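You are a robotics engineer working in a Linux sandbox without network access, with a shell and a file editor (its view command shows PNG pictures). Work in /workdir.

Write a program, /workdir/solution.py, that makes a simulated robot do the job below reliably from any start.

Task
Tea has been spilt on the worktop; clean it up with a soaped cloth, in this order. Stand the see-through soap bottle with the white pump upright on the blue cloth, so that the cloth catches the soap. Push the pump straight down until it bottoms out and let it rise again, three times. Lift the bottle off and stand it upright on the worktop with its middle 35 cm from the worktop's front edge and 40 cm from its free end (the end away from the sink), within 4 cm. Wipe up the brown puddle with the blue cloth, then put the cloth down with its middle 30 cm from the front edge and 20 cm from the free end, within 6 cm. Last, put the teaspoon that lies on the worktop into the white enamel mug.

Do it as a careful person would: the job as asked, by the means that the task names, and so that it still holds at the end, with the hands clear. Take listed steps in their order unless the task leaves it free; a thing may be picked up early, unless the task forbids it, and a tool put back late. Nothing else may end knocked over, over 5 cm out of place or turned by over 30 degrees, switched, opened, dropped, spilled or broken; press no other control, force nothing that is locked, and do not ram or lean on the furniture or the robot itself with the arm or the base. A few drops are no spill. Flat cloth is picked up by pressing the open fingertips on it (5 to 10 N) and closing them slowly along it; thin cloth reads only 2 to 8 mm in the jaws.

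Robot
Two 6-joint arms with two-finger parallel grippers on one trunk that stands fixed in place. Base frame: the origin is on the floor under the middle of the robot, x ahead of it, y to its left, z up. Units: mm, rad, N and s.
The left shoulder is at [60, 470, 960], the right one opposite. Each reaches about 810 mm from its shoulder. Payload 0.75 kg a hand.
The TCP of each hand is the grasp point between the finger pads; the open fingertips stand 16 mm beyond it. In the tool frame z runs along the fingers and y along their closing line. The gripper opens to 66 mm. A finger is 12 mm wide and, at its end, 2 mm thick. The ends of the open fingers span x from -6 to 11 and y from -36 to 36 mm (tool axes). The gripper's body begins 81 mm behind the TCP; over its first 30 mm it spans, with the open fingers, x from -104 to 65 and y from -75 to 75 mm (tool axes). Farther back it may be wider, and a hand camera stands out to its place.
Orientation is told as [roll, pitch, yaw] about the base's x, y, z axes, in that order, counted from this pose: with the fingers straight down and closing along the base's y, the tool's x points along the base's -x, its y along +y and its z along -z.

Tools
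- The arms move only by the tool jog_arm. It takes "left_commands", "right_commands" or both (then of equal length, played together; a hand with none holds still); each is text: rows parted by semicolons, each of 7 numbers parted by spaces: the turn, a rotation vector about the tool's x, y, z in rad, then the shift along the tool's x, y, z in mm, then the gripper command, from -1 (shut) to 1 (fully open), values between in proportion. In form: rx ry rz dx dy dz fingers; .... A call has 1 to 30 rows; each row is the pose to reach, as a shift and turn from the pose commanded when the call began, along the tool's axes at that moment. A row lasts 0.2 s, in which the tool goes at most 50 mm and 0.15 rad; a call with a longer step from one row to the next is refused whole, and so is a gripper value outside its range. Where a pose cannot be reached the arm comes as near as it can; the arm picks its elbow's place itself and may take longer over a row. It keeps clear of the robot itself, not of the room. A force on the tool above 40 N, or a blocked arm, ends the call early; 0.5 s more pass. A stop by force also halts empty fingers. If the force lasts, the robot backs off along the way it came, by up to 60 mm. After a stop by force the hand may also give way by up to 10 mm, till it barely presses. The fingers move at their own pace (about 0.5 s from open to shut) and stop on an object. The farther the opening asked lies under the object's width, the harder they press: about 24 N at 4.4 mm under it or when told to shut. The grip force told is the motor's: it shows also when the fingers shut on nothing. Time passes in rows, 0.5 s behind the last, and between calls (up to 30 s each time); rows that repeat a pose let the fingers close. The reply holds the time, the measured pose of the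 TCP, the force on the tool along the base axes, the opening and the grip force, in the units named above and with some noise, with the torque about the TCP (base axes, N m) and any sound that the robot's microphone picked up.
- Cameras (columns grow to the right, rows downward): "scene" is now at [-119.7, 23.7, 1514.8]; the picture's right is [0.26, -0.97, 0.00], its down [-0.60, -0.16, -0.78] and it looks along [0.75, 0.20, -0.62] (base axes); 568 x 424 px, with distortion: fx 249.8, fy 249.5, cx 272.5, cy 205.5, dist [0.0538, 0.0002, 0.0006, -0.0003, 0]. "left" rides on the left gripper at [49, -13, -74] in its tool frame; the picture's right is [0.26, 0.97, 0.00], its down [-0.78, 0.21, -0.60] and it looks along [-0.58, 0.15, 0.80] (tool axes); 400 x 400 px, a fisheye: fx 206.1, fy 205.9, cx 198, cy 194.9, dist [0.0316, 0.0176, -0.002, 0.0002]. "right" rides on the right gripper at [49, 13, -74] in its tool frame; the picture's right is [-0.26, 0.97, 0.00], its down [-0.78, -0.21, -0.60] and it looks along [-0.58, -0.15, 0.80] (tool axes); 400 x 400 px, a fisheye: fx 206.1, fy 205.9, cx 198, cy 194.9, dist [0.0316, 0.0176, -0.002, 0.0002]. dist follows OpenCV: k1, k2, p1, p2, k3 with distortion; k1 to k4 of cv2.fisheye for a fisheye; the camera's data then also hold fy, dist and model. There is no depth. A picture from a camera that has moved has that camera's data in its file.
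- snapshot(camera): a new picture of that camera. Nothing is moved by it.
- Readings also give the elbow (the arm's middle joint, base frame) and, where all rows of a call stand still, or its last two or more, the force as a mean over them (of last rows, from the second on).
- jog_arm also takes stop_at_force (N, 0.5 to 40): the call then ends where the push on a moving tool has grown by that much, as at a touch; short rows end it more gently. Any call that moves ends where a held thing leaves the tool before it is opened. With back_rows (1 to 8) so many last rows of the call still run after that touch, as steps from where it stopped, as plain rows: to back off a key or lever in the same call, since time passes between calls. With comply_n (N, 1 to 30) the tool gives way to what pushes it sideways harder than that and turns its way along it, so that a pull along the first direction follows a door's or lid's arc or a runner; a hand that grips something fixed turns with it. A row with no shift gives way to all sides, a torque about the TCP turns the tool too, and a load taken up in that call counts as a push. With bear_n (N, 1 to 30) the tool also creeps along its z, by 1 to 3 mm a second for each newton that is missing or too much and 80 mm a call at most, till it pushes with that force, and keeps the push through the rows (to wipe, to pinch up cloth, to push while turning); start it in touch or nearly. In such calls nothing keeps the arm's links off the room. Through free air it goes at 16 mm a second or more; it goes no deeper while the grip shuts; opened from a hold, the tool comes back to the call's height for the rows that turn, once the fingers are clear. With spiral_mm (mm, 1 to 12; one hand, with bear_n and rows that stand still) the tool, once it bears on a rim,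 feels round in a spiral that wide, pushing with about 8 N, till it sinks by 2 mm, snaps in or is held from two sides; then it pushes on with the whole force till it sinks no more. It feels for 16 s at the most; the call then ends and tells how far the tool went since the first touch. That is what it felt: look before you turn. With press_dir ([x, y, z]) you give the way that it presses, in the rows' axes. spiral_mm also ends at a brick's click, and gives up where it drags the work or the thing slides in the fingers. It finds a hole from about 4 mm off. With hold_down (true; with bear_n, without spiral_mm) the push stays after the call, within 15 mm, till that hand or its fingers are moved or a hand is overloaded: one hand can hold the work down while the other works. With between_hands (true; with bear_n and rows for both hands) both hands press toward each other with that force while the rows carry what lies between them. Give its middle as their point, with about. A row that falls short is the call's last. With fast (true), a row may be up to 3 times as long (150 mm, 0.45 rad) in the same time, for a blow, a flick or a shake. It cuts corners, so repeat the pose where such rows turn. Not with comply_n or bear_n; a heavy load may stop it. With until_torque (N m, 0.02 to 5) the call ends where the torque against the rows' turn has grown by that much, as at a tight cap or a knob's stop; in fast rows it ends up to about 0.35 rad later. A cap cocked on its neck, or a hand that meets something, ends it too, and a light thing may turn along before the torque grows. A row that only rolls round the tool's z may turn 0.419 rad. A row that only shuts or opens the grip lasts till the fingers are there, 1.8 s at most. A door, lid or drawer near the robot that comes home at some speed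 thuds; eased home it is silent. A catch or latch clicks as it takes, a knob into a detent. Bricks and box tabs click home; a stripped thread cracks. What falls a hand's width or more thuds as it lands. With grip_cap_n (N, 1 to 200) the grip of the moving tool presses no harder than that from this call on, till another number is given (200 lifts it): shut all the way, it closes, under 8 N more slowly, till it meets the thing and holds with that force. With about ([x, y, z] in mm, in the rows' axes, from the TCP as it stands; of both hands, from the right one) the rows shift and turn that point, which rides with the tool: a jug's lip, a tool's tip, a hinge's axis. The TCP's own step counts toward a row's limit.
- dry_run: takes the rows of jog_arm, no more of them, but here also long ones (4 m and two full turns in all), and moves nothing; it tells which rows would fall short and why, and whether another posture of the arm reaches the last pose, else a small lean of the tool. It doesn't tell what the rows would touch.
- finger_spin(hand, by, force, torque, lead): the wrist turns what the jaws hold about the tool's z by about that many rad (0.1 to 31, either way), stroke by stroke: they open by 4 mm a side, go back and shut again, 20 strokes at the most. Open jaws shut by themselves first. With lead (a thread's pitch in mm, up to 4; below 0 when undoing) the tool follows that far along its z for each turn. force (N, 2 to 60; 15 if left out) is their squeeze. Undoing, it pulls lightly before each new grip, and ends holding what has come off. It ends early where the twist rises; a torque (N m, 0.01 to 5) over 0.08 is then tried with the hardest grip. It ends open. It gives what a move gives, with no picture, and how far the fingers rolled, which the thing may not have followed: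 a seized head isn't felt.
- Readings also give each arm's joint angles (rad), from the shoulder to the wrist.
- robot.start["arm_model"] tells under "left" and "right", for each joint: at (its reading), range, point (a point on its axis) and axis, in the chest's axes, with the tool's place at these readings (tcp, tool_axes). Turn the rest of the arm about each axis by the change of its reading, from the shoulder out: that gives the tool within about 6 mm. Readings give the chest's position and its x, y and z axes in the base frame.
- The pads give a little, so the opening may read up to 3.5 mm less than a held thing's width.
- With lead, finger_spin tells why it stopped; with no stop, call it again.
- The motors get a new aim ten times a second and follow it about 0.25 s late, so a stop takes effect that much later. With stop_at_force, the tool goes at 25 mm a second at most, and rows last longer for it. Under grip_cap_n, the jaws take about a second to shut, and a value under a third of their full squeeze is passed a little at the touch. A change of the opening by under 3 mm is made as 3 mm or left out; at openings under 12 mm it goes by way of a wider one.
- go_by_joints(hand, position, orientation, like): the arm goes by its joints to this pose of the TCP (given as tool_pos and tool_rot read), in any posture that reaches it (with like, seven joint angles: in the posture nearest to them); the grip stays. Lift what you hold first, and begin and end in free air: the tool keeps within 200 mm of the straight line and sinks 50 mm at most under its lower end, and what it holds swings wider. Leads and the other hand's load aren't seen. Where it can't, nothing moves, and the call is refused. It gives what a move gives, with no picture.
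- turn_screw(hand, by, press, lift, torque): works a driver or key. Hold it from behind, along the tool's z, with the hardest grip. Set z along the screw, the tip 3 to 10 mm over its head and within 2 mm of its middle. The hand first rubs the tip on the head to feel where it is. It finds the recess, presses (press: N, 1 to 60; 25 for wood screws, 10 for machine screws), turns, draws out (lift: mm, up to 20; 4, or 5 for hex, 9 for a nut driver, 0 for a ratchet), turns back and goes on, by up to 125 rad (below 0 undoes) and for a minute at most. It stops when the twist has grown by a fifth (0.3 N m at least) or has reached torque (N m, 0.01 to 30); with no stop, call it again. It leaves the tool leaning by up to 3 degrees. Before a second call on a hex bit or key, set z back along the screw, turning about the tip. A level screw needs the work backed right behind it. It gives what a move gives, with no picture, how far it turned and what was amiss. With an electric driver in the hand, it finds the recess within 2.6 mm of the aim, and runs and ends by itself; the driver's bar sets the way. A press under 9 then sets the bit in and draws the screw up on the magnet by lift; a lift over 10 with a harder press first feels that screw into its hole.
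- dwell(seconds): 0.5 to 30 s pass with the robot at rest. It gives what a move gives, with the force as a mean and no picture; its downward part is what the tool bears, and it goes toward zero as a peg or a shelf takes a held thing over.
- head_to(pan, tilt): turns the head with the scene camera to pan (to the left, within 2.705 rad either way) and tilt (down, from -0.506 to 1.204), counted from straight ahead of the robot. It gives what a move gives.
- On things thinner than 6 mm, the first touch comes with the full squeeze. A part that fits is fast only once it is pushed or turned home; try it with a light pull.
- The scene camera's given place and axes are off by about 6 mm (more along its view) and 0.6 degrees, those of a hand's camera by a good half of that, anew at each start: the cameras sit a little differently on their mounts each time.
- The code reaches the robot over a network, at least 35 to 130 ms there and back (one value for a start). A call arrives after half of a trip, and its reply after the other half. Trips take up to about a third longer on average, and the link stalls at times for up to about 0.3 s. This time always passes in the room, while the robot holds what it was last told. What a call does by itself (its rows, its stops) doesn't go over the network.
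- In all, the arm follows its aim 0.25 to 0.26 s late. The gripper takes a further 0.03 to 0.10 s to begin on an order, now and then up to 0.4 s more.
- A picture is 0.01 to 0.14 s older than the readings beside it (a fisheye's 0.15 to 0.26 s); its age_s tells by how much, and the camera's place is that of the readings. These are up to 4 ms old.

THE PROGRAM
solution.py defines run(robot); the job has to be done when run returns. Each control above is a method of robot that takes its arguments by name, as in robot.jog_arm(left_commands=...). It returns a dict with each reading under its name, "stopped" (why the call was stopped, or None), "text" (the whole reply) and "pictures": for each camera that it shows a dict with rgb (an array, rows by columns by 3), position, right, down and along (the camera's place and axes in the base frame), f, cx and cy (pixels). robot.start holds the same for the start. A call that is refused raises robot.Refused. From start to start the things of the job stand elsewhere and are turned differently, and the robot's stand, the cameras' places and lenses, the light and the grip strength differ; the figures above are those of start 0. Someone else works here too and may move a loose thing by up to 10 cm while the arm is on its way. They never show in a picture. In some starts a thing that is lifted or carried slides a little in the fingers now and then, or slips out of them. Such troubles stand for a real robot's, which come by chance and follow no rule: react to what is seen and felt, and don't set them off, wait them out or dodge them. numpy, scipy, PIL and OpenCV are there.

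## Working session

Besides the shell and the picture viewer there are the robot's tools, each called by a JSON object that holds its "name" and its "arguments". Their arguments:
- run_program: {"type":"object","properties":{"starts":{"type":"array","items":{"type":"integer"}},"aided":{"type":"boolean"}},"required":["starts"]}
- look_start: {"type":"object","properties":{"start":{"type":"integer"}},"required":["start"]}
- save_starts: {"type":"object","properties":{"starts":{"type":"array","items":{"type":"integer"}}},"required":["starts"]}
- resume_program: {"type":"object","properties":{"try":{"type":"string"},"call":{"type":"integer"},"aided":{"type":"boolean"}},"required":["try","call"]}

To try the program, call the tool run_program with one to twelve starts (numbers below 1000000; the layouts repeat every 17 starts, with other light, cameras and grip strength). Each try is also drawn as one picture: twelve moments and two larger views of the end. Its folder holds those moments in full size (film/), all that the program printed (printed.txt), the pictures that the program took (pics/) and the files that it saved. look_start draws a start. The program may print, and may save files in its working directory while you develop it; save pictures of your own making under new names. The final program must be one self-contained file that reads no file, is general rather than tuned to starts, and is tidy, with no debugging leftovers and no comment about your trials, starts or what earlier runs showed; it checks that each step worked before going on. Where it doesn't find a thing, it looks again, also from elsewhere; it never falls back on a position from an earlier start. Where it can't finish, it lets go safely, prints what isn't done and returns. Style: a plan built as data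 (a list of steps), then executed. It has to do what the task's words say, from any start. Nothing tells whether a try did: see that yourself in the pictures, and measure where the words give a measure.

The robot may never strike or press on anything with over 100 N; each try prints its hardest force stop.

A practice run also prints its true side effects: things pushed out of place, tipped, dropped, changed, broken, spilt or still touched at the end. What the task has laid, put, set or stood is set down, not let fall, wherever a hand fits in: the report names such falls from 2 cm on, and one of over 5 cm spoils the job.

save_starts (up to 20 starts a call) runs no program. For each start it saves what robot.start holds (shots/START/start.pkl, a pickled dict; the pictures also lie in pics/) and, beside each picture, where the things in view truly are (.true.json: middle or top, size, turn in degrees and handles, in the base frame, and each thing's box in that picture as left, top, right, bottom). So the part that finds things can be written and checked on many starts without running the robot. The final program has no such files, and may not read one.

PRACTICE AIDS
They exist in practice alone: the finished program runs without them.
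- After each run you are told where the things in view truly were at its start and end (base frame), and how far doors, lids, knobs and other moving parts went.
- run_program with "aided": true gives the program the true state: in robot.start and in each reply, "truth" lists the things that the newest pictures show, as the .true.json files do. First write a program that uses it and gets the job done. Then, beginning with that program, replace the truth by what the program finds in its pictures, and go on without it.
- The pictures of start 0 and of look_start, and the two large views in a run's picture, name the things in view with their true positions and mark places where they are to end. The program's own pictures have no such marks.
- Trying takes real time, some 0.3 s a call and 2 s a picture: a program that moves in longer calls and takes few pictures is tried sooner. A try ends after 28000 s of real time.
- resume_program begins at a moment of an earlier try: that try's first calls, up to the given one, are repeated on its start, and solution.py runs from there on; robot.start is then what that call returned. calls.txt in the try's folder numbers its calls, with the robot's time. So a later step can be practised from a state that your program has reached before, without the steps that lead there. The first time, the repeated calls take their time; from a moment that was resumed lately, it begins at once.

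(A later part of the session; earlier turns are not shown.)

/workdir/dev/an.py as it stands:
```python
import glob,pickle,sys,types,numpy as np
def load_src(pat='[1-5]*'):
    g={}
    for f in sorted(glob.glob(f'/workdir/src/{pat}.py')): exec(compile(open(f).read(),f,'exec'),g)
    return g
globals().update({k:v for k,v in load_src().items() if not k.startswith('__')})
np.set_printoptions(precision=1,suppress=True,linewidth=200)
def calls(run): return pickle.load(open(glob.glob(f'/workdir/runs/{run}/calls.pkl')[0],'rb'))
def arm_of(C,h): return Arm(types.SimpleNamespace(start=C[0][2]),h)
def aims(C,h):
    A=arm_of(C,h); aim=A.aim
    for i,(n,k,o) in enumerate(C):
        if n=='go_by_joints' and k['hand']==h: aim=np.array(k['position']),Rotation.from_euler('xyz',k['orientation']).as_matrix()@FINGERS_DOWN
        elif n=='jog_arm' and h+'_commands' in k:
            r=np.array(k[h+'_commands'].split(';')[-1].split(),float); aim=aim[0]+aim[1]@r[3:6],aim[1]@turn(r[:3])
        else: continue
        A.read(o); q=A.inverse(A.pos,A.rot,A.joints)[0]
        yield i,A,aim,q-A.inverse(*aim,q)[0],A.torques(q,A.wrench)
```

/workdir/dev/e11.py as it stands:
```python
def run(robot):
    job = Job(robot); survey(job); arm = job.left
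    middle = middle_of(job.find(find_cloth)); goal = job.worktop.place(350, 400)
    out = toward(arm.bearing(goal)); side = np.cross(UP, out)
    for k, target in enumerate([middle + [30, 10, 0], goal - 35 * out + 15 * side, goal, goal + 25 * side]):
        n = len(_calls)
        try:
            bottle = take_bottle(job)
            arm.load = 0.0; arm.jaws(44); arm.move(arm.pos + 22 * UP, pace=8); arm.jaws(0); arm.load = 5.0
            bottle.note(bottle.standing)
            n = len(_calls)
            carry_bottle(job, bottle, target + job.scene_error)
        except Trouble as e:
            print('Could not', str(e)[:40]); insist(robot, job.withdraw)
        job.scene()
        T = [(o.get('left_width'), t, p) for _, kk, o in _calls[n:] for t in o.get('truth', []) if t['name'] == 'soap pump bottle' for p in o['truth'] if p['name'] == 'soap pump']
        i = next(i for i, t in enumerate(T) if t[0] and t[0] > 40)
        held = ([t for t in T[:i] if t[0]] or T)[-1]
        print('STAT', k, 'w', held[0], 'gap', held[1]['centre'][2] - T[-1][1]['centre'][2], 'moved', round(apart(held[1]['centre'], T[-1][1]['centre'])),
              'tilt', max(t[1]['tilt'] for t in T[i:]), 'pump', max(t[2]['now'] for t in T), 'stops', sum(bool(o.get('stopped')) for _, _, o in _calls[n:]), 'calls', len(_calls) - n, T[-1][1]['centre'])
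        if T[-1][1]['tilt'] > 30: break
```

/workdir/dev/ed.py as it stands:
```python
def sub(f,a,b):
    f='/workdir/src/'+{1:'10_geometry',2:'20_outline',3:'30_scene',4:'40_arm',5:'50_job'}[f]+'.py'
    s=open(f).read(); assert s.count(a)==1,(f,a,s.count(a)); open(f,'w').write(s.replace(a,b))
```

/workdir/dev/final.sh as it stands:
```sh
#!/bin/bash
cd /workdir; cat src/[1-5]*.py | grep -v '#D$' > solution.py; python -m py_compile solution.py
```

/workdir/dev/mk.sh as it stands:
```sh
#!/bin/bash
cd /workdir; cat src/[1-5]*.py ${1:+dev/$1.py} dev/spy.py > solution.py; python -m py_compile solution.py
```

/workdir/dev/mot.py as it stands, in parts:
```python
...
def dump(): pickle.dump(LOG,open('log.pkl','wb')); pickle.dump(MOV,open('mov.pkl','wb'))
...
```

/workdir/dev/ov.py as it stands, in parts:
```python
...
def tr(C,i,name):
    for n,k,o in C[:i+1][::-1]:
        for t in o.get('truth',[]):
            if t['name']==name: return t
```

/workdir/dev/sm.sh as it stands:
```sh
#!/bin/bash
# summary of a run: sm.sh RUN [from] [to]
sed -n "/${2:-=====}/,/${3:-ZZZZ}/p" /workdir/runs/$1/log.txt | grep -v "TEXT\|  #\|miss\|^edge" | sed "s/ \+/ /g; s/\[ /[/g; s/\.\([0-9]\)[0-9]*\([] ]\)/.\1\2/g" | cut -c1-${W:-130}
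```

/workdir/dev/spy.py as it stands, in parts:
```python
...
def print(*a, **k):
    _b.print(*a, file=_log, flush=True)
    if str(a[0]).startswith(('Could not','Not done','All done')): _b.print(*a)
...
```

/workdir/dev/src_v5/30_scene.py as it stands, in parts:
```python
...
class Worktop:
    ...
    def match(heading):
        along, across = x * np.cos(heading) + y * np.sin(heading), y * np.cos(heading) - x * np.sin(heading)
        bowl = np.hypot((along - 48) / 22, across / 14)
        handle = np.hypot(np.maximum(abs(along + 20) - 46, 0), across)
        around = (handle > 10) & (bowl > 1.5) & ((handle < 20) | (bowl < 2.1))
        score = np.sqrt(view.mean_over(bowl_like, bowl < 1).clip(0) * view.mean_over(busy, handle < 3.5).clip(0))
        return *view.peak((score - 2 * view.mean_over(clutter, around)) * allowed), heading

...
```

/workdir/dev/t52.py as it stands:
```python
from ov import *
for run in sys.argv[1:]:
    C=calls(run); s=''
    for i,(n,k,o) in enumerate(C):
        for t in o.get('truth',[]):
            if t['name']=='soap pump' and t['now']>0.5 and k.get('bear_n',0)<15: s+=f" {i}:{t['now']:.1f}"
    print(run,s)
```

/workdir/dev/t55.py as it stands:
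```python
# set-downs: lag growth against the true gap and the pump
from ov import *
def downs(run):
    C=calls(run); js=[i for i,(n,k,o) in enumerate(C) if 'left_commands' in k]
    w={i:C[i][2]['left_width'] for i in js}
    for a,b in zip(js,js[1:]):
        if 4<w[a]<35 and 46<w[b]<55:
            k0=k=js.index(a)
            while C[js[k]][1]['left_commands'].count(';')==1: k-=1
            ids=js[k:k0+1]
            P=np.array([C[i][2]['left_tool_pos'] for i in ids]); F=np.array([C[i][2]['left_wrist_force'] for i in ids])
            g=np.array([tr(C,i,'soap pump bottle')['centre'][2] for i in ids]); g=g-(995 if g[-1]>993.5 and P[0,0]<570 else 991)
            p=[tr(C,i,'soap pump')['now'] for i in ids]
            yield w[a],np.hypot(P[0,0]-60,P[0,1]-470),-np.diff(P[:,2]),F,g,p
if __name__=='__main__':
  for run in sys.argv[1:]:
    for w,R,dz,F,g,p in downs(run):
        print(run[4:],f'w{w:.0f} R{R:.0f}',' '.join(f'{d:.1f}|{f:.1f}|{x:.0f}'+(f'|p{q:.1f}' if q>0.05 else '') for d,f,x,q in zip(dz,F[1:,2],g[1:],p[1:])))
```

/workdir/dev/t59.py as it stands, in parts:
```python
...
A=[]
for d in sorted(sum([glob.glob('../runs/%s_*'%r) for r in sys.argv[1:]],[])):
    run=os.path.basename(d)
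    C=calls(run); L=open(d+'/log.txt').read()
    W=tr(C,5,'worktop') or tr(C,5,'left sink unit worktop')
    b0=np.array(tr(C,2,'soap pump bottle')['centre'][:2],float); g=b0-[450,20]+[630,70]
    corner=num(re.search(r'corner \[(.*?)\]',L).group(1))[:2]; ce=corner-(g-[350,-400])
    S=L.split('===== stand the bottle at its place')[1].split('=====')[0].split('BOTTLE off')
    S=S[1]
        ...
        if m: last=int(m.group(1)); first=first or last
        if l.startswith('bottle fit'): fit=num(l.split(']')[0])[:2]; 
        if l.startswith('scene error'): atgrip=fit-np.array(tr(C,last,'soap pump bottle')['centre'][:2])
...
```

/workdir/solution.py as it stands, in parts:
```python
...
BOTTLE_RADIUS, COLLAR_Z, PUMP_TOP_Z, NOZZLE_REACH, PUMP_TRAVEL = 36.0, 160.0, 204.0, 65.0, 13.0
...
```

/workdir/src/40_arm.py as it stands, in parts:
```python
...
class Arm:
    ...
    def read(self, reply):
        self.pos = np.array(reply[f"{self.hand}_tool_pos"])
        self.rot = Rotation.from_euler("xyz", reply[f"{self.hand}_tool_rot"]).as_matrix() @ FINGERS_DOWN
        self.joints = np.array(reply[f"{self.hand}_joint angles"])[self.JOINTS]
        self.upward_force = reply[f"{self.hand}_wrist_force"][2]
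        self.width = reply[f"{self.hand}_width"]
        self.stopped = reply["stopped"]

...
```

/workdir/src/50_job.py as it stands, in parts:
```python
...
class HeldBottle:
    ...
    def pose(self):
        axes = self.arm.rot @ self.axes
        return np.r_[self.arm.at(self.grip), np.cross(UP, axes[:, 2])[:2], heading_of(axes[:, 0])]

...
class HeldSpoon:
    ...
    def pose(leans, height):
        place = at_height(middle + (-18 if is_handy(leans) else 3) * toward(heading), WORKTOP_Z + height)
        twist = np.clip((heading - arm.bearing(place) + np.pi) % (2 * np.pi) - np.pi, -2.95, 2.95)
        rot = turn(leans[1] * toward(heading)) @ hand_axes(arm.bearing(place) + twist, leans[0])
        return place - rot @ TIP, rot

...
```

```bash
cd /workdir/dev; cat > t60.py <<'E'
from ov import *
import re
for run in sys.argv[1:]:
    C=calls(run); L=open('../runs/'+run+'/log.txt').read()
    S=L.split('===== stand the bottle at its place')[1].split('=====')[0]; last=0
    print(run)
    for l in S.split('\n'):
        m=re.match(r'  #(\d+)',l)
        if m: last=int(m.group(1))
        if l.startswith('bottle fit'):
            b=tr(C,last,'soap pump bottle'); p=tr(C,last,'soap pump')
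            o=[o for _,_,o in C[:last] if 'left_width' in o][-1]
            print('  ',re.sub(r'\.\d*| +(?= )','',l[11:-4]),l[-4:],'true',b['centre'],'tilt',b['tilt'],'pump-body',np.array(p['centre'])-b['centre'],'w',o['left_width'])
E
python t60.py 027_start218 027_start219 027_start31 020_start28
```

```text
027_start218
   [ 539 325 1097] [ -4 -4 230]  0.37 true [539.0, 305.0, 995.0] tilt 0 pump-body [ -7.  -6. 113.] w 65.9
   [ 542 323 1090 ] [ -7 -7 231]  0.36 true [539.0, 305.0, 995.0] tilt 0 pump-body [ -7.  -6. 113.] w 65.9
   [ 542 324 1085] [ -5 -5 235]  0.37 true [539.0, 305.0, 995.0] tilt 0 pump-body [ -7.  -6. 113.] w 65.9
   [ 540 322 1083] [ -6 -5 232]  0.33 true [539.0, 305.0, 995.0] tilt 0 pump-body [ -7.  -6. 113.] w 65.9
   [ 537 323 1118] [ 1 -5 -116]  0.36 true [538.0, 306.0, 1028.0] tilt 1 pump-body [ -7.  -8. 113.] w 30.3
   [ 538 322 1122 ] [ -6 -6 -112]  0.37 true [540.0, 293.0, 1034.0] tilt 6 pump-body [ -9.   6. 113.] w 30.3
   [ 585 261 1118 ] [ -5 -5 -112]  0.37 true [588.0, 231.0, 1031.0] tilt 6 pump-body [-10.   6. 112.] w 30.3
   [ 630 201 1120] [ -5 -3 -117]  0.4 true [633.0, 170.0, 1033.0] tilt 6 pump-body [-10.   6. 113.] w 30.3
   [ 679 139 1117] [ -5 -3 -116]  0.38 true [682.0, 109.0, 1030.0] tilt 6 pump-body [-10.   5. 113.] w 30.3
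   [ 683 133 1100] [ -5 -3 -118]  0.39 true [686.0, 103.0, 1013.0] tilt 7 pump-body [-10.   6. 113.] w 30.3
   [ 689 113 1078] [ -2 -1 -123]  0.42 true [688.0, 92.0, 991.0] tilt 0 pump-body [ -7.  -6. 113.] w 48.3
   [ 689 113 1078] [ -2 -1 -125]  0.39 true [688.0, 92.0, 991.0] tilt 0 pump-body [ -7.  -6. 113.] w 48.3
027_start219
   [ 492 209 1088] [ -2 -2 222]  0.37 true [484.0, 206.0, 995.0] tilt 0 pump-body [ -8.  -5. 113.] w 66.0
   [ 493 210 1084] [ -8 -5 220]  0.35 true [484.0, 206.0, 995.0] tilt 0 pump-body [ -8.  -5. 113.] w 66.0
   [ 493 213 1082] [ -6 -4 219]  0.37 true [484.0, 206.0, 995.0] tilt 0 pump-body [ -8.  -5. 113.] w 66.0
   [ 492 213 1080] [ -3 -2 219]  0.33 true [484.0, 206.0, 995.0] tilt 0 pump-body [ -8.  -5. 113.] w 66.0
   [ 494 215 1116] [ 1 -3 -131]  0.35 true [487.0, 206.0, 1030.0] tilt 0 pump-body [ -7.  -6. 113.] w 27.6
   [ 534 154 1118] [ 1 -3 -127]  0.35 true [527.0, 144.0, 1033.0] tilt 0 pump-body [ -8.  -4. 113.] w 27.6
   [ 579 93 1115] [ 0 -5 -124]  0.34 true [573.0, 84.0, 1031.0] tilt 1 pump-body [-10.  -4. 113.] w 27.6
   [ 626 36 1115] [ 2 -2 -124]  0.38 true [622.0, 26.0, 1032.0] tilt 1 pump-body [-10.  -5. 113.] w 27.6
   [ 624 33 1114] [ -3 -2 -126]  0.38 true [619.0, 15.0, 1031.0] tilt 5 pump-body [-10.   5. 113.] w 27.6
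   [ 629 29 1098 ] [ -3 -2 -126]  0.38 true [624.0, 12.0, 1014.0] tilt 5 pump-body [-10.   5. 113.] w 27.6
   [ 631 16 1076] [ -1 -0 -122]  0.41 true [623.0, 5.0, 991.0] tilt 0 pump-body [ -8.  -4. 113.] w 47.7
   [ 631 16 1075] [ -1 -0 -112]  0.38 true [623.0, 5.0, 991.0] tilt 0 pump-body [ -8.  -4. 113.] w 47.7
027_start31
   [ 531 323 1090] [ -3 -3 224]  0.36 true [525.0, 308.0, 995.0] tilt 0 pump-body [ -7.  -6. 113.] w 66.0
   [ 535 319 1083] [ -4 -6 235]  0.34 true [525.0, 308.0, 995.0] tilt 0 pump-body [ -7.  -6. 113.] w 66.0
   [ 532 322 1079] [ -2 -3 233]  0.36 true [525.0, 308.0, 995.0] tilt 0 pump-body [ -7.  -6. 113.] w 66.0
   [ 531 321 1078] [ -2 -2 228]  0.35 true [525.0, 308.0, 995.0] tilt 0 pump-body [ -7.  -6. 113.] w 66.0
   [ 532 322 1113 ] [ 3 -3 -115]  0.36 true [527.0, 308.0, 1029.0] tilt 1 pump-body [ -6.  -7. 113.] w 27.7
   [ 530 323 1116] [ -2 -3 -110]  0.34 true [525.0, 301.0, 1032.0] tilt 5 pump-body [ -6.   3. 113.] w 27.5
   [ 576 257 1114] [ -2 -3 -110]  0.33 true [570.0, 235.0, 1031.0] tilt 5 pump-body [ -6.   4. 114.] w 27.5
   [ 623 198 1113] [ -1 -1 -111]  0.37 true [619.0, 175.0, 1030.0] tilt 5 pump-body [ -8.   3. 113.] w 27.5
   [ 668 131 1113] [ -2 -1 -115]  0.38 true [663.0, 109.0, 1031.0] tilt 5 pump-body [ -8.   4. 113.] w 27.5
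   [ 676 133 1094] [ -2 -1 -117]  0.38 true [671.0, 110.0, 1012.0] tilt 5 pump-body [ -8.   3. 113.] w 27.5
   [ 679 121 1074] [ -1 -0 -126]  0.44 true [672.0, 105.0, 991.0] tilt 0 pump-body [ -7.  -5. 113.] w 47.5
   [ 678 121 1073] [ -1 -0 -119]  0.41 true [672.0, 105.0, 991.0] tilt 0 pump-body [ -7.  -5. 113.] w 47.5
020_start28
   [ 474 250 1052] [ -1 3 218]  0.34 true [483.0, 250.0, 995.0] tilt 0 pump-body [ -7.  -5. 113.] w 65.7
   [ 476 244 1054] [ -3 -1 226]  0.33 true [483.0, 250.0, 995.0] tilt 0 pump-body [ -7.  -5. 113.] w 65.7
   [ 473 241 1057] [ -2 1 225]  0.37 true [483.0, 250.0, 995.0] tilt 0 pump-body [ -7.  -5. 113.] w 65.7
   [ 473 242 1060] [ 1 2 223]  0.32 true [483.0, 250.0, 995.0] tilt 0 pump-body [ -7.  -5. 113.] w 65.7
   [ 472 243 1094] [ 4 1 -124]  0.34 true [480.0, 247.0, 1027.0] tilt 1 pump-body [ -6.  -5. 113.] w 27.3
   [ 524 181 1100 ] [ 4 -1 -121]  0.33 true [531.0, 186.0, 1032.0] tilt 1 pump-body [ -6.  -4. 114.] w 27.3
   [ 575 121 1094] [ 5 1 -125]  0.35 true [582.0, 124.0, 1025.0] tilt 1 pump-body [ -6.  -4. 113.] w 27.3
   [ 625 57 1094] [ 5 1 -129]  0.36 true [629.0, 62.0, 1022.0] tilt 2 pump-body [ -5.  -5. 113.] w 27.3
   [ 629 59 1095] [ 1 2 -128]  0.36 true [633.0, 59.0, 1024.0] tilt 4 pump-body [ -4.   4. 113.] w 27.3
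   [ 625 55 1075] [ 1 2 -129]  0.35 true [630.0, 55.0, 1005.0] tilt 4 pump-body [ -4.   4. 114.] w 27.3
   [ 620 41 1059] [ 2 2 -138]  0.36 true [628.0, 48.0, 991.0] tilt 0 pump-body [ -8.  -4. 113.] w 48.6
   [ 620 41 1060] [ 2 2 -126]  0.34 true [628.0, 48.0, 991.0] tilt 0 pump-body [ -9.  -4. 113.] w 48.3
   [ 620 48 1050] [ 1 2 207]  0.38 true [628.0, 48.0, 991.0] tilt 0 pump-body [ -9.  -4. 113.] w 66.0
   [ 624 40 1054] [ -0 -1 224]  0.37 true [628.0, 48.0, 991.0] tilt 0 pump-body [ -9.  -4. 113.] w 66.0
   [ 621 42 1059] [ 2 1 220]  0.34 true [628.0, 48.0, 991.0] tilt 0 pump-body [ -9.  -4. 113.] w 66.0
   [ 622 42 1062] [ 2 1 215]  0.36 true [628.0, 48.0, 991.0] tilt 0 pump-body [ -9.  -4. 113.] w 66.0
   [ 622 40 1091 ] [ 2 1 -150]  0.36 true [627.0, 47.0, 1017.0] tilt 1 pump-body [ -8.  -4. 113.] w 28.5
   [ 639 57 1109] [ 1 0 -144]  0.36 true [645.0, 64.0, 1035.0] tilt 0 pump-body [ -9.  -4. 113.] w 28.5
   [ 639 50 1078] [ 1 0 -145]  0.35 true [645.0, 56.0, 1005.0] tilt 1 pump-body [-10.  -3. 113.] w 28.5
   [ 643 47 1063] [ 2 1 -147]  0.35 true [648.0, 53.0, 991.0] tilt 0 pump-body [ -8.  -4. 113.] w 47.4
```

```bash
cd /workdir/dev; cat > t61.py <<'E'
from ov import *
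import re,glob,os,pickle
num=lambda s:np.array(re.findall(r'-?\d+\.?\d*',s),float)
out=[]
for d in sorted(sum([glob.glob('../runs/%s_*'%r) for r in ('018','019','020','021','027')],[])):
    run=os.path.basename(d); C=calls(run); L=open(d+'/log.txt').read().split('\n'); last=0; cur=None; sec=0
    for j,l in enumerate(L):
        m=re.match(r'  #(\d+)',l)
        if m: last=int(m.group(1))
        if l.startswith('====='): sec=l[6:]
        if l.startswith('bottle score'): app=[]
        if l.startswith('bottle fit'):
            v=num(l); b=tr(C,last,'soap pump bottle'); p=tr(C,last,'soap pump')
            o=np.array(p['centre'],float)-b['centre']; a=np.radians(b['yaw']+90); o[:2]-=9*np.array([np.cos(a),np.sin(a)])
            t=np.degrees([-o[1]/113,o[0]/113]); fit=v[3:5]; app.append(fit)
        if l.startswith('scene error'): cur=dict(run=run,cloth='place' in sec,app=np.array(app),held=[]); out.append(cur)
        if l.startswith('   grip') and float(l.split()[-1])<35: cur['held'].append((fit,t,num(l)[0],b['tilt']))
pickle.dump(out,open('tilts.pkl','wb'))
for cloth in (0,1):
    O=[o for o in out if o['cloth']==cloth and o['held']]
    for name,ref in (('last',lambda o:o['app'][-1]),('mean',lambda o:o['app'].mean(0)),('first',lambda o:o['app'][0]),('zero',lambda o:0)):
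        E=np.array([f-ref(o)-t for o in O for f,t,_,_ in o['held']]); print(cloth,name,len(E),E.mean(0).round(1),E.std(0).round(1),np.percentile(np.hypot(*E.T),[50,90,99]).round(1))
for o in out:
    if o['held'] and max(h[3] for h in o['held'])>=4:
        print(o['run'][1:],int(o['cloth']),' '.join('%d,%d/%d,%d%s'%(*(f-o['app'][-1]),*t.round(),'s' if g<-10 else '') for f,t,g,_ in o['held']))
E
python t61.py
```

```text
0 last 213 [-0.4 -0.7] [1.4 1.4] [1.2 3.2 7.8]
0 mean 213 [ 0.3 -0.7] [1.5 1.4] [1.2 3.  7.5]
0 first 213 [ 1.1 -0.8] [1.6 1.5] [1.8 3.6 8. ]
0 zero 213 [-0.8 -0.4] [2.1 1.6] [2.6 4.  5.8]
1 last 234 [2.6 0.3] [2.3 1.6] [3.  5.8 8.7]
1 mean 234 [3.3 0.7] [1.9 1.8] [3.9 6.  8.5]
1 first 234 [ 2.5 -0.1] [1.9 1.9] [2.8 6.  7.1]
1 zero 234 [ 0.  -0.6] [2.5 1.9] [2.9 4.6 6.3]
18_start0 1 2,7/-1,6s 2,-1/-4,-1s 6,-3/-4,-1s -4,2/-9,2s 2,0/-4,0s 2,0/-4,0s 2,0/-4,0s
18_start13 1 -9,12/-9,15s 0,-1/0,4s -1,-1/-1,5s 0,-2/0,4s 3,5/0,4s 0,0/-3,0s 0,0/-3,0s
18_start7 0 -6,11/0,17s 0,1/5,6s -1,1/3,7s -3,1/2,8s -4,2/-1,8s -5,0/0,7s
18_start7 1 4,3/0,0 0,0/-4,-3 0,0/-5,-3 0,1/-5,-2 0,1/-5,-2 -1,1/-5,-3
18_start8 1 4,0/0,0 3,0/0,-1 5,1/0,-1 0,0/-4,-1 0,0/-4,-1 0,0/-4,-1
19_start27 1 5,-1/2,-1 0,-1/-3,-1 0,0/-3,-1 0,1/-3,0 0,0/-4,0 0,0/-4,0
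19_start30 1 4,-1/0,-1 4,-2/0,-2 3,-2/0,-1 4,-2/0,-1 -1,0/-5,0 -1,0/-5,0
20_start21 1 0,10/-5,8s 2,-9/-4,-2s 0,9/-5,7s 0,-1/-5,-1s 2,2/-3,-1s 3,3/-3,0s 3,3/-3,0s
20_start28 1 3,-1/0,1 3,-3/0,1 4,-1/0,1 4,-1/1,2 0,0/-4,2 0,0/-4,2
20_start31 1 1,0/0,1 4,-1/0,0 0,-1/-4,0 1,1/-4,1 0,1/-4,1 0,1/-4,1
20_start48 0 0,11/0,11s -1,0/0,0s -1,-1/0,0s 0,-1/-1,0s 0,-2/0,0s 0,-2/0,-1s
20_start48 1 5,2/1,0 4,-1/-4,-3 4,-1/-4,-3 4,-1/-4,-3 0,0/-4,-3 0,0/-4,-3
21_start41 1 6,1/0,0 0,0/-5,-2 0,0/-6,-2 1,1/-6,-2 1,1/-6,-1 1,2/-6,-1
21_start42 0 0,0/1,0 0,0/-1,0 -4,-1/0,-1 1,0/4,1 2,0/4,2 2,-1/4,1
21_start49 1 5,0/1,-1 -1,0/-4,-1 0,0/-4,-1 1,1/-4,-1 1,1/-4,-1 1,1/-4,-1
27_start218 1 7,0/1,0 0,-1/-6,-1 1,0/-6,-2 1,2/-6,-2 1,2/-6,-2 1,2/-6,-2
27_start219 1 4,-1/1,0 4,-1/0,0 3,-3/0,-1 5,0/0,-1 0,0/-5,-1 0,0/-5,-1
27_start31 1 5,-1/1,0 0,-1/-5,0 0,-1/-5,0 1,1/-4,-1 0,1/-5,-1 0,1/-4,-1
```

```bash
cd /workdir/dev; python - <<'E'
import pickle,numpy as np
out=pickle.load(open('tilts.pkl','rb')); O=[o for o in out if o['held']]
for k in (0,.3,.5,.7,1):
    E=np.array([f-k*o['app'][-1]-t for o in O for f,t,_,_ in o['held']])
    S=np.array([np.hypot(*(f-k*o['app'][-1])) for o in O for f,t,_,T in o['held'] if T<=2]); B=sorted(round(np.hypot(*(f-k*o['app'][-1]))) for o in O for f,t,_,T in o['held'] if T>=8)
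    print(k,E.mean(0).round(1),E.std(0).round(1),np.percentile(np.hypot(*E.T),[50,90,99]).round(1),'straight reads',np.percentile(S,[50,90,99,100]).round(1),'askew reads',B)
E
```

```text
0 [-0.4 -0.5] [2.4 1.8] [2.7 4.4 5.9] straight reads [2.8 4.5 6.4 7.6] askew reads [5, 5, 5, 7, 9, 10, 12, 13, 16, 17]
0.3 [ 0.1 -0.4] [2.1 1.5] [2.1 4.  5.8] straight reads [2.1 4.  5.8 7.2] askew reads [4, 4, 4, 6, 8, 10, 11, 11, 15, 16]
0.5 [ 0.4 -0.3] [2.  1.4] [1.8 4.1 6.4] straight reads [1.6 3.6 5.4 7. ] askew reads [3, 3, 4, 5, 7, 10, 11, 11, 14, 16]
0.7 [ 0.7 -0.3] [2.1 1.4] [1.7 4.3 6.8] straight reads [1.6 3.5 5.1 6.7] askew reads [2, 2, 3, 5, 6, 9, 10, 11, 13, 16]
1 [ 1.2 -0.2] [2.4 1.6] [2.  5.2 8.4] straight reads [2.  4.1 5.6 7. ] askew reads [1, 1, 3, 4, 4, 9, 10, 11, 13, 15]
```

```bash
cd /workdir/dev; python - <<'E'
from ed import sub
sub(5,'''        spin = np.r_[self.standing[3:5] - self.pose()[3:5], 0]
        return spin * (np.linalg.norm(spin) > 0.08)
''','''        spin = np.r_[-self.pose()[3:5], 0]
        return spin * (np.linalg.norm(spin) > 0.11)
''')
E
./mk.sh
```

```text
(no output)
```

{"name": "run_program", "arguments": {"starts": [218,7,13,21,41,48], "aided": true}}

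```text
start 218: the program ran to its end; ended at 313 s after 166 calls; force stops 0; side effects: none; picture: runs/028_start218/film.png
truly, at the start (base frame, mm): soap pump bottle middle [500.0, 70.0, 991.0], turned 90.0 degrees; microfibre cloth middle [496.0, 291.0, 913.0], its own corners [[639.0, 165.0, 913.0], [625.0, 424.0, 913.0], [362.0, 413.0, 913.0], [377.0, 154.0, 914.0]], 100% lying open; soap pump middle [491.0, 70.0, 1104.0], slid to -0.0 (shut 0.0, open 13.0); left sink unit worktop top [638.0, 143.0, 910.0], turned -90.0 degrees; teaspoon middle [396.0, -146.0, 917.0], turned 136.0 degrees; enamel mug middle [600.0, -119.0, 950.0], turned -98.0 degrees
truly, at the end (base frame, mm): soap pump bottle middle [680.0, 132.0, 991.0], turned 136.0 degrees; microfibre cloth middle [644.0, 316.0, 921.0], its own corners [[633.0, 175.0, 913.0], [671.0, 425.0, 913.0], [546.0, 407.0, 913.0], [538.0, 252.0, 914.0]], 48% lying open; soap pump middle [674.0, 125.0, 1104.0], slid to -0.0 (shut 0.0, open 13.0); left sink unit worktop top [638.0, 143.0, 910.0], turned -90.0 degrees; teaspoon middle [616.0, -97.0, 967.0], turned -133.0 degrees; enamel mug middle [600.0, -119.0, 950.0], turned -98.0 degrees
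truly, parts that move: soap pump slides from 0 (shut) to 13 (open) mm: -0 at the start, -0 to 13 on the way, -0 at the end; glass cleaner trigger turns from 0 (shut) to 20 (open) degrees: -0 at the start, -0 to -0 on the way, -0 at the end; sink unit cupboard door turns from 0 (shut) to 94 (open) degrees: 0 at the start, 0 to 0 on the way, 0 at the end
All done.

start 7: the program ran to its end; ended at 361 s after 191 calls; force stops 0; side effects: none; picture: runs/028_start7/film.png
truly, at the start (base frame, mm): soap pump bottle middle [450.0, 70.0, 991.0], turned 90.0 degrees; microfibre cloth middle [446.0, 291.0, 913.0], its own corners [[589.0, 165.0, 913.0], [575.0, 424.0, 913.0], [312.0, 413.0, 913.0], [327.0, 154.0, 914.0]], 100% lying open; soap pump middle [441.0, 70.0, 1104.0], slid to -0.0 (shut 0.0, open 13.0); left sink unit worktop top [588.0, 143.0, 910.0], turned -90.0 degrees; teaspoon middle [392.0, -94.0, 917.0], turned -102.0 degrees; enamel mug middle [543.0, -72.0, 950.0], turned 39.0 degrees; soap pump collar middle [450.0, 70.0, 997.0], turned 90.0 degrees
truly, at the end (base frame, mm): soap pump bottle middle [635.0, 126.0, 991.0], turned 134.0 degrees; microfibre cloth middle [584.0, 296.0, 926.0], its own corners [[608.0, 186.0, 913.0], [610.0, 352.0, 913.0], [508.0, 402.0, 913.0], [508.0, 222.0, 920.0]], 37% lying open; soap pump middle [629.0, 120.0, 1104.0], slid to -0.0 (shut 0.0, open 13.0); left sink unit worktop top [588.0, 143.0, 910.0], turned -90.0 degrees; teaspoon middle [538.0, -66.0, 968.0], turned -127.0 degrees; enamel mug middle [543.0, -72.0, 950.0], turned 39.0 degrees
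truly, parts that move: soap pump slides from 0 (shut) to 13 (open) mm: -0 at the start, -0 to 13 on the way, -0 at the end; glass cleaner trigger turns from 0 (shut) to 20 (open) degrees: -0 at the start, -0 to -0 on the way, -0 at the end; sink unit cupboard door turns from 0 (shut) to 94 (open) degrees: 0 at the start, 0 to 0 on the way, 0 at the end
All done.

start 13: the program ran to its end; ended at 350 s after 187 calls; force stops 0; side effects: none; picture: runs/028_start13/film.png
truly, at the start (base frame, mm): soap pump bottle middle [450.0, 20.0, 991.0], turned 90.0 degrees; microfibre cloth middle [446.0, 241.0, 913.0], its own corners [[589.0, 115.0, 913.0], [575.0, 374.0, 913.0], [312.0, 363.0, 913.0], [327.0, 104.0, 914.0]], 100% lying open; soap pump middle [441.0, 20.0, 1104.0], slid to -0.0 (shut 0.0, open 13.0); left sink unit worktop top [588.0, 93.0, 910.0], turned -90.0 degrees; teaspoon middle [342.0, -4.0, 917.0], turned -72.0 degrees; enamel mug middle [558.0, -120.0, 950.0], turned 44.0 degrees
truly, at the end (base frame, mm): soap pump bottle middle [621.0, 72.0, 991.0], turned 124.0 degrees; microfibre cloth middle [567.0, 250.0, 923.0], its own corners [[518.0, 110.0, 926.0], [606.0, 325.0, 912.0], [487.0, 360.0, 913.0], [505.0, 159.0, 915.0]], 41% lying open; soap pump middle [614.0, 67.0, 1104.0], slid to -0.0 (shut 0.0, open 13.0); left sink unit worktop top [588.0, 93.0, 910.0], turned -90.0 degrees; teaspoon middle [560.0, -108.0, 972.0], turned -125.0 degrees; enamel mug middle [558.0, -119.0, 950.0], turned 43.0 degrees
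truly, parts that move: soap pump slides from 0 (shut) to 13 (open) mm: -0 at the start, -0 to 13 on the way, -0 at the end; glass cleaner trigger turns from 0 (shut) to 20 (open) degrees: -0 at the start, -0 to -0 on the way, -0 at the end; sink unit cupboard door turns from 0 (shut) to 94 (open) degrees: 0 at the start, 0 to 0 on the way, 0 at the end
All done.

start 21: the program ran to its end; ended at 368 s after 200 calls; force stops 0; side effects: none; picture: runs/028_start21/film.png
truly, at the start (base frame, mm): soap pump bottle middle [450.0, 20.0, 991.0], turned 90.0 degrees; microfibre cloth middle [446.0, 241.0, 913.0], its own corners [[589.0, 115.0, 913.0], [575.0, 374.0, 913.0], [312.0, 363.0, 913.0], [327.0, 104.0, 914.0]], 100% lying open; soap pump middle [441.0, 20.0, 1104.0], slid to -0.0 (shut 0.0, open 13.0); left sink unit worktop top [588.0, 93.0, 910.0], turned -90.0 degrees; teaspoon middle [357.0, -6.0, 917.0], turned -78.0 degrees; enamel mug middle [532.0, -116.0, 950.0], turned 108.0 degrees
truly, at the end (base frame, mm): soap pump bottle middle [624.0, 66.0, 991.0], turned 133.0 degrees; microfibre cloth middle [587.0, 269.0, 922.0], its own corners [[547.0, 145.0, 916.0], [611.0, 330.0, 912.0], [482.0, 359.0, 913.0], [512.0, 188.0, 914.0]], 45% lying open; soap pump middle [617.0, 60.0, 1104.0], slid to -0.0 (shut 0.0, open 13.0); left sink unit worktop top [588.0, 93.0, 910.0], turned -90.0 degrees; teaspoon middle [549.0, -113.0, 969.0], turned -129.0 degrees; enamel mug middle [532.0, -116.0, 950.0], turned 108.0 degrees
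truly, parts that move: soap pump slides from 0 (shut) to 13 (open) mm: -0 at the start, -0 to 13 on the way, -0 at the end; glass cleaner trigger turns from 0 (shut) to 20 (open) degrees: -0 at the start, -0 to -0 on the way, -0 at the end; sink unit cupboard door turns from 0 (shut) to 94 (open) degrees: 0 at the start, 0 to 0 on the way, 0 at the end
Could not put the spoon into the mug: the fingers did not close on the spoon's handle
All done.

start 41: the program ran to its end; ended at 356 s after 189 calls; force stops 0; side effects: none; picture: runs/028_start41/film.png
truly, at the start (base frame, mm): soap pump bottle middle [450.0, 70.0, 991.0], turned 90.0 degrees; microfibre cloth middle [446.0, 291.0, 913.0], its own corners [[589.0, 165.0, 913.0], [575.0, 424.0, 913.0], [312.0, 413.0, 913.0], [327.0, 154.0, 914.0]], 100% lying open; soap pump middle [441.0, 70.0, 1104.0], slid to -0.0 (shut 0.0, open 13.0); left sink unit worktop top [588.0, 143.0, 910.0], turned -90.0 degrees; teaspoon middle [392.0, -94.0, 917.0], turned -102.0 degrees; enamel mug middle [543.0, -72.0, 950.0], turned 39.0 degrees; soap pump collar middle [450.0, 70.0, 997.0], turned 90.0 degrees
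truly, at the end (base frame, mm): soap pump bottle middle [624.0, 131.0, 991.0], turned 129.0 degrees; microfibre cloth middle [580.0, 301.0, 924.0], its own corners [[578.0, 169.0, 913.0], [613.0, 362.0, 912.0], [512.0, 417.0, 913.0], [490.0, 228.0, 916.0]], 42% lying open; soap pump middle [617.0, 125.0, 1104.0], slid to -0.0 (shut 0.0, open 13.0); left sink unit worktop top [588.0, 143.0, 910.0], turned -90.0 degrees; teaspoon middle [539.0, -65.0, 968.0], turned -121.0 degrees; enamel mug middle [543.0, -72.0, 950.0], turned 39.0 degrees
truly, parts that move: soap pump slides from 0 (shut) to 13 (open) mm: -0 at the start, -0 to 13 on the way, -0 at the end; glass cleaner trigger turns from 0 (shut) to 20 (open) degrees: -0 at the start, -0 to -0 on the way, -0 at the end; sink unit cupboard door turns from 0 (shut) to 94 (open) degrees: 0 at the start, 0 to 0 on the way, 0 at the end
All done.

start 48: the program ran to its end; ended at 318 s after 166 calls; force stops 0; side effects: none; picture: runs/028_start48/film.png
truly, at the start (base frame, mm): soap pump bottle middle [500.0, 70.0, 991.0], turned 90.0 degrees; microfibre cloth middle [496.0, 291.0, 913.0], its own corners [[639.0, 165.0, 913.0], [625.0, 424.0, 913.0], [362.0, 413.0, 913.0], [377.0, 154.0, 914.0]], 100% lying open; soap pump middle [491.0, 70.0, 1104.0], slid to -0.0 (shut 0.0, open 13.0); left sink unit worktop top [638.0, 143.0, 910.0], turned -90.0 degrees; teaspoon middle [396.0, -146.0, 917.0], turned 136.0 degrees; enamel mug middle [600.0, -119.0, 950.0], turned -98.0 degrees
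truly, at the end (base frame, mm): soap pump bottle middle [678.0, 125.0, 991.0], turned 134.0 degrees; microfibre cloth middle [656.0, 323.0, 922.0], its own corners [[657.0, 175.0, 913.0], [644.0, 421.0, 913.0], [602.0, 469.0, 913.0], [578.0, 214.0, 914.0]], 49% lying open; soap pump middle [671.0, 118.0, 1104.0], slid to -0.0 (shut 0.0, open 13.0); left sink unit worktop top [638.0, 143.0, 910.0], turned -90.0 degrees; teaspoon middle [615.0, -96.0, 967.0], turned -130.0 degrees; enamel mug middle [600.0, -119.0, 950.0], turned -98.0 degrees
truly, parts that move: soap pump slides from 0 (shut) to 13 (open) mm: -0 at the start, -0 to 13 on the way, -0 at the end; glass cleaner trigger turns from 0 (shut) to 20 (open) degrees: -0 at the start, -0 to -0 on the way, -0 at the end; sink unit cupboard door turns from 0 (shut) to 94 (open) degrees: 0 at the start, 0 to 0 on the way, 0 at the end
All done.
```

```bash
cd /workdir/dev; python t55.py $(cd ../runs; ls -d 028_*) | sed 's/ [^ ]* [^ ]* [^ ]* \(.*\)/ ... \1/' | cut -c1-150; for r in $(cd ../runs; ls -d 028_*); do echo $r $(grep -h "PUSH" ../runs/$r/log.txt | awk '{print $3}'); done; cat t50.py | head -20; W=140 ./sm.sh 028_start21 "put the spoon" "see that" | head -30
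```

```text
start13 ... 3.3|3.0|2 1.0|4.6|1 0.5|7.0|0
start13 ... 3.7|2.5|13 3.1|1.2|10 3.7|2.5|6 2.1|1.5|4 2.4|2.4|2 1.4|2.6|0 -0.1|4.5|0
start21 ... 4.5|3.7|7 3.0|3.5|4 3.0|4.5|1 1.0|5.4|0
start21 ... 3.0|2.2|11 4.5|0.5|6 1.9|2.1|4 3.0|1.8|1 0.7|2.1|0
start218 ... 4.1|4.1|10 2.8|4.0|7 3.4|4.0|4 2.7|3.3|1 0.9|4.4|1
start218 ... 2.1|1.2|10 3.2|1.6|7 3.6|1.5|3 0.8|2.2|2
start41 ... 3.3|3.0|4 2.6|4.2|1 0.8|4.3|1 0.6|7.1|0
start41 ... 4.0|-0.8|9 2.4|2.3|6 2.6|1.5|4 0.9|3.5|3
start48 ... 2.5|3.4|13 2.5|2.2|10 3.1|2.4|7 3.9|3.4|4 2.3|3.8|1 0.8|4.6|0
start48 ... 3.3|1.2|9 2.6|0.6|7 1.1|1.9|6 3.1|2.3|3 0.2|3.9|3
start7 ... 2.1|2.6|5 3.3|2.8|2 0.9|3.5|0 1.0|5.9|0
start7 ... 2.9|2.0|10 3.6|0.2|6 2.6|1.4|4 0.9|2.5|3
028_start13 14.2 15.9 22.0
028_start21 13.9 12.9 19.7
028_start218 19.3 19.7 27.3
028_start41 14.4 17.2 16.2
028_start48 19.5 18.7 20.0
028_start7 19.3 16.2 19.7
from ov import *
for run in sys.argv[1:]:
    C=calls(run); s=''
    for i,(n,k,o) in enumerate(C):
        if k.get('bear_n',0)>=15:
            p=tr(C,i,'soap pump')['now']; F=np.linalg.norm(o.get('left_mean force',o['left_wrist_force']))
            s+=(' |' if k['bear_n']==15 else '')+f" {p:.1f}/{F:.0f}"+('!' if o['stopped'] else '')
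    print(run[4:],s)
===== put the spoon into the mug
mug score 0.6 [527.3 -132.0 990. ]
bottle score 0.5 [613.3 65.9 1114. ]
spoon score 0.6 [347.3 -7.5 917. ] 282
leans [0.0 -0. ] 105
camera [7.7 -0.6 -12.1] 0.44
spoon score 0.8 [352.3 -8.5 917. ] 283
spoon score 0.6 [356.3 -3.5 917. ] 283
Could not put the spoon into the mug: the fingers did not close on the spoon's handle
mug score 0.6 [527.3 -132.0 990. ]
bottle score 0.5 [613.3 65.9 1114. ]
spoon score 0.6 [349.3 -7.5 917. ] 280
leans [0.0 -0. ] 105
spoon score 0.7 [356.3 -8.5 917. ] 283
spoon score 0.6 [361.3 -4.5 917. ] 282
mug score 0.6 [527.3 -132.0 990. ]
bottle score 0.5 [615.3 65.9 1114. ]
spoon score 0.6 [349.3 -195.5 917. ] 88
leans [0.3 -0. ] 118
spoon score 0.8 [355.3 -195.5 917. ] 91
spoon score 0.8 [355.3 -199.5 917. ] 91
handle 1.2 ref 0.72
rim score 1.1 [532.3 -131.0 986. ]
choice 20 [56, 56] 54 tip [-78.2 0. 35.2] w 6.2
handle 1.1 ref 0.72
mug score 0.5 [527.3 -132.0 990. ]
rim score 1.0 [532.3 -131.0 986. ]
MUG line 0.78
===== see that the bottle is still at its place
```

```bash
cd /workdir; dev/final.sh; wc -l solution.py; awk 'length>120{print FILENAME": "FNR}' solution.py; grep -n "print(\|#D\|open(\|truth" solution.py; python -m pyflakes solution.py 2>&1 | head; python - <<'E'
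import ast,re
s=open('/workdir/solution.py').read(); t=ast.parse(s)
names={n.name for n in ast.walk(t) if isinstance(n,(ast.FunctionDef,ast.ClassDef))}|{n.id for n in ast.walk(t) if isinstance(n,ast.Name) and isinstance(n.ctx,ast.Store)}|{n.attr for n in ast.walk(t) if isinstance(n,ast.Attribute) and isinstance(n.ctx,ast.Store)}
print([n for n in names if len(re.findall(r'\b'+n+r'\b',s))<2])
E
grep -n "#" solution.py | grep -v "# ----" | cut -c1-140
```

```text
1220 solution.py
1206:            print(f"Could not {step.name}: {trouble}")
1218:            print("Not done: " + "; ".join(left.name for left in PLAN[index:]))
1220:    print("All done.")
python3.13: No module named pyflakes
[]
14:# Sizes in mm.
21:# Places in the tool frame: the middle of the pads, the fingertips, and the hand's bulky parts.
131:# An outline is a list of pieces: (points, tangents, outward directions, shade), where shade is
132:# +1 if the inside is lighter than the outside, -1 if it is darker and 0 if it may be either.
475:    view.paint_over(hidden)         # the fingers, and what lies beyond the edge
476:    clutter = view.busy() ** 3      # the hand's soft shadow counts for little
486:    SPARE = 25.0                                                # near full stretch, friction reads as a great force
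487:    SINKING_FORCE = 2.0                                         # what friction reads as while the hand sinks
488:    STIFFNESS = np.array([1000.0, 195, 300, 200, 200, 200])     # N m per rad
503:        self.aim, self.grip = (self.pos, self.rot), self.width      # what was last commanded
505:        self.load = 0.0                                             # weight of what is held, in N
638:        floor, slack = self.pos[2] - most, 2        # friction may swallow the first steps
666:    GAZES = [(0.15, 0.8), (0.35, 0.72), (-0.1, 0.88)]       # pan and tilt of the head
667:    LOOKOUTS = [(200, 620), (250, 250), (380, 520)]         # where a hand looks, from the front edge and the free end
673:        self.holding = None                 # the arm that holds the cloth or the spoon
674:        self.scene_error = np.zeros(3)      # from where the scene camera sees a place to where the left hand finds it
717:                if clear[2] < arm.pos[2] + 35:      # a nearly level hand does not rise, lest it lift the nozzle
805:            if abs(way @ arm.rot[:, 1]) > 6:        # a finger may be over the collar: get off the nozzle, then go aside
888:    with contextlib.suppress(Trouble):      # a stop by force is the bottom, too
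947:    with contextlib.suppress(Slipped):      # folds come and go between the closing fingers
1036:        self.way = unit(toward(heading) @ arm.rot * [1, 0, 1])      # to the bowl's tip, in the tool frame
1039:        self.trail = []                                             # postures on the way to the mug
1132:    with contextlib.suppress(Trouble):      # the hand may hide it
```

```bash
cd /workdir/dev; python t50.py $(cd ../runs; ls -d 027_* 028_*); python t52.py $(cd ../runs; ls -d 027_* 028_*) | head -20; grep -h "PUSH" ../runs/028_start218/log.txt ../runs/028_start13/log.txt ../runs/027_start218/log.txt
```

```text
start218  | 13.0/22 13.0/28 | 9.7/24 13.0/25 13.0/30 | 12.8/21 13.0/27
start219  | 13.0/23 13.0/31 | 13.0/22 13.0/31 | 13.0/21 13.0/30
start31  | 13.0/21 13.0/28 | 10.7/22 13.0/25 13.0/29 | 13.0/20 13.0/27
start32  | 13.0/24 13.0/32 | 13.0/25 13.0/32 | 13.0/26 13.0/31
start13  | 12.8/26 13.0/32 | 13.0/26 13.0/32 | 12.3/26 13.0/31
start21  | 13.0/26 13.0/31 | 13.0/26 13.0/32 | 12.5/26 13.0/30
start218  | 13.0/24 13.0/28 | 11.4/24 13.0/27 13.0/31 | 10.5/24 13.0/26 13.0/31
start41  | 12.2/22 13.0/28 | 12.5/22 13.0/27 | 12.6/22 13.0/28
start48  | 13.0/21 13.0/27 | 13.0/21 13.0/27 | 12.9/20 13.0/27
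start7  | 11.9/23 13.0/28 13.0/32 | 12.7/24 13.0/28 | 12.2/24 13.0/28
027_start218 
027_start219 
027_start31 
027_start32 
028_start13 
028_start21 
028_start218 
028_start41 
028_start48 
028_start7 
PUSH sunk 19.3 off [1.3 5.7] lean 19
PUSH sunk 19.7 off [-2.55  2.33] lean 19
PUSH sunk 27.3 off [-3.29  0.13] lean 19
PUSH sunk 14.2 off [-4.7  -0.57] lean 13
PUSH sunk 15.9 off [-2.48  1.73] lean 13
PUSH sunk 22.0 off [-2.31  1.71] lean 13
PUSH sunk 17.9 off [2.15 2.29] lean 21
PUSH sunk 27.1 off [-3.47  1.95] lean 21
PUSH sunk 27.6 off [2.62 3.1 ] lean 21
```

```bash
cd /workdir/dev; python - <<'E'
from ed import sub
sub(5,"2.5 * PUMP_TRAVEL","2.75 * PUMP_TRAVEL")
E
./final.sh; cp ../solution.py final_v2.py; md5sum ../solution.py
```

```text
363ad5ed752bd60a25be0386b2981f17  ../solution.py
```

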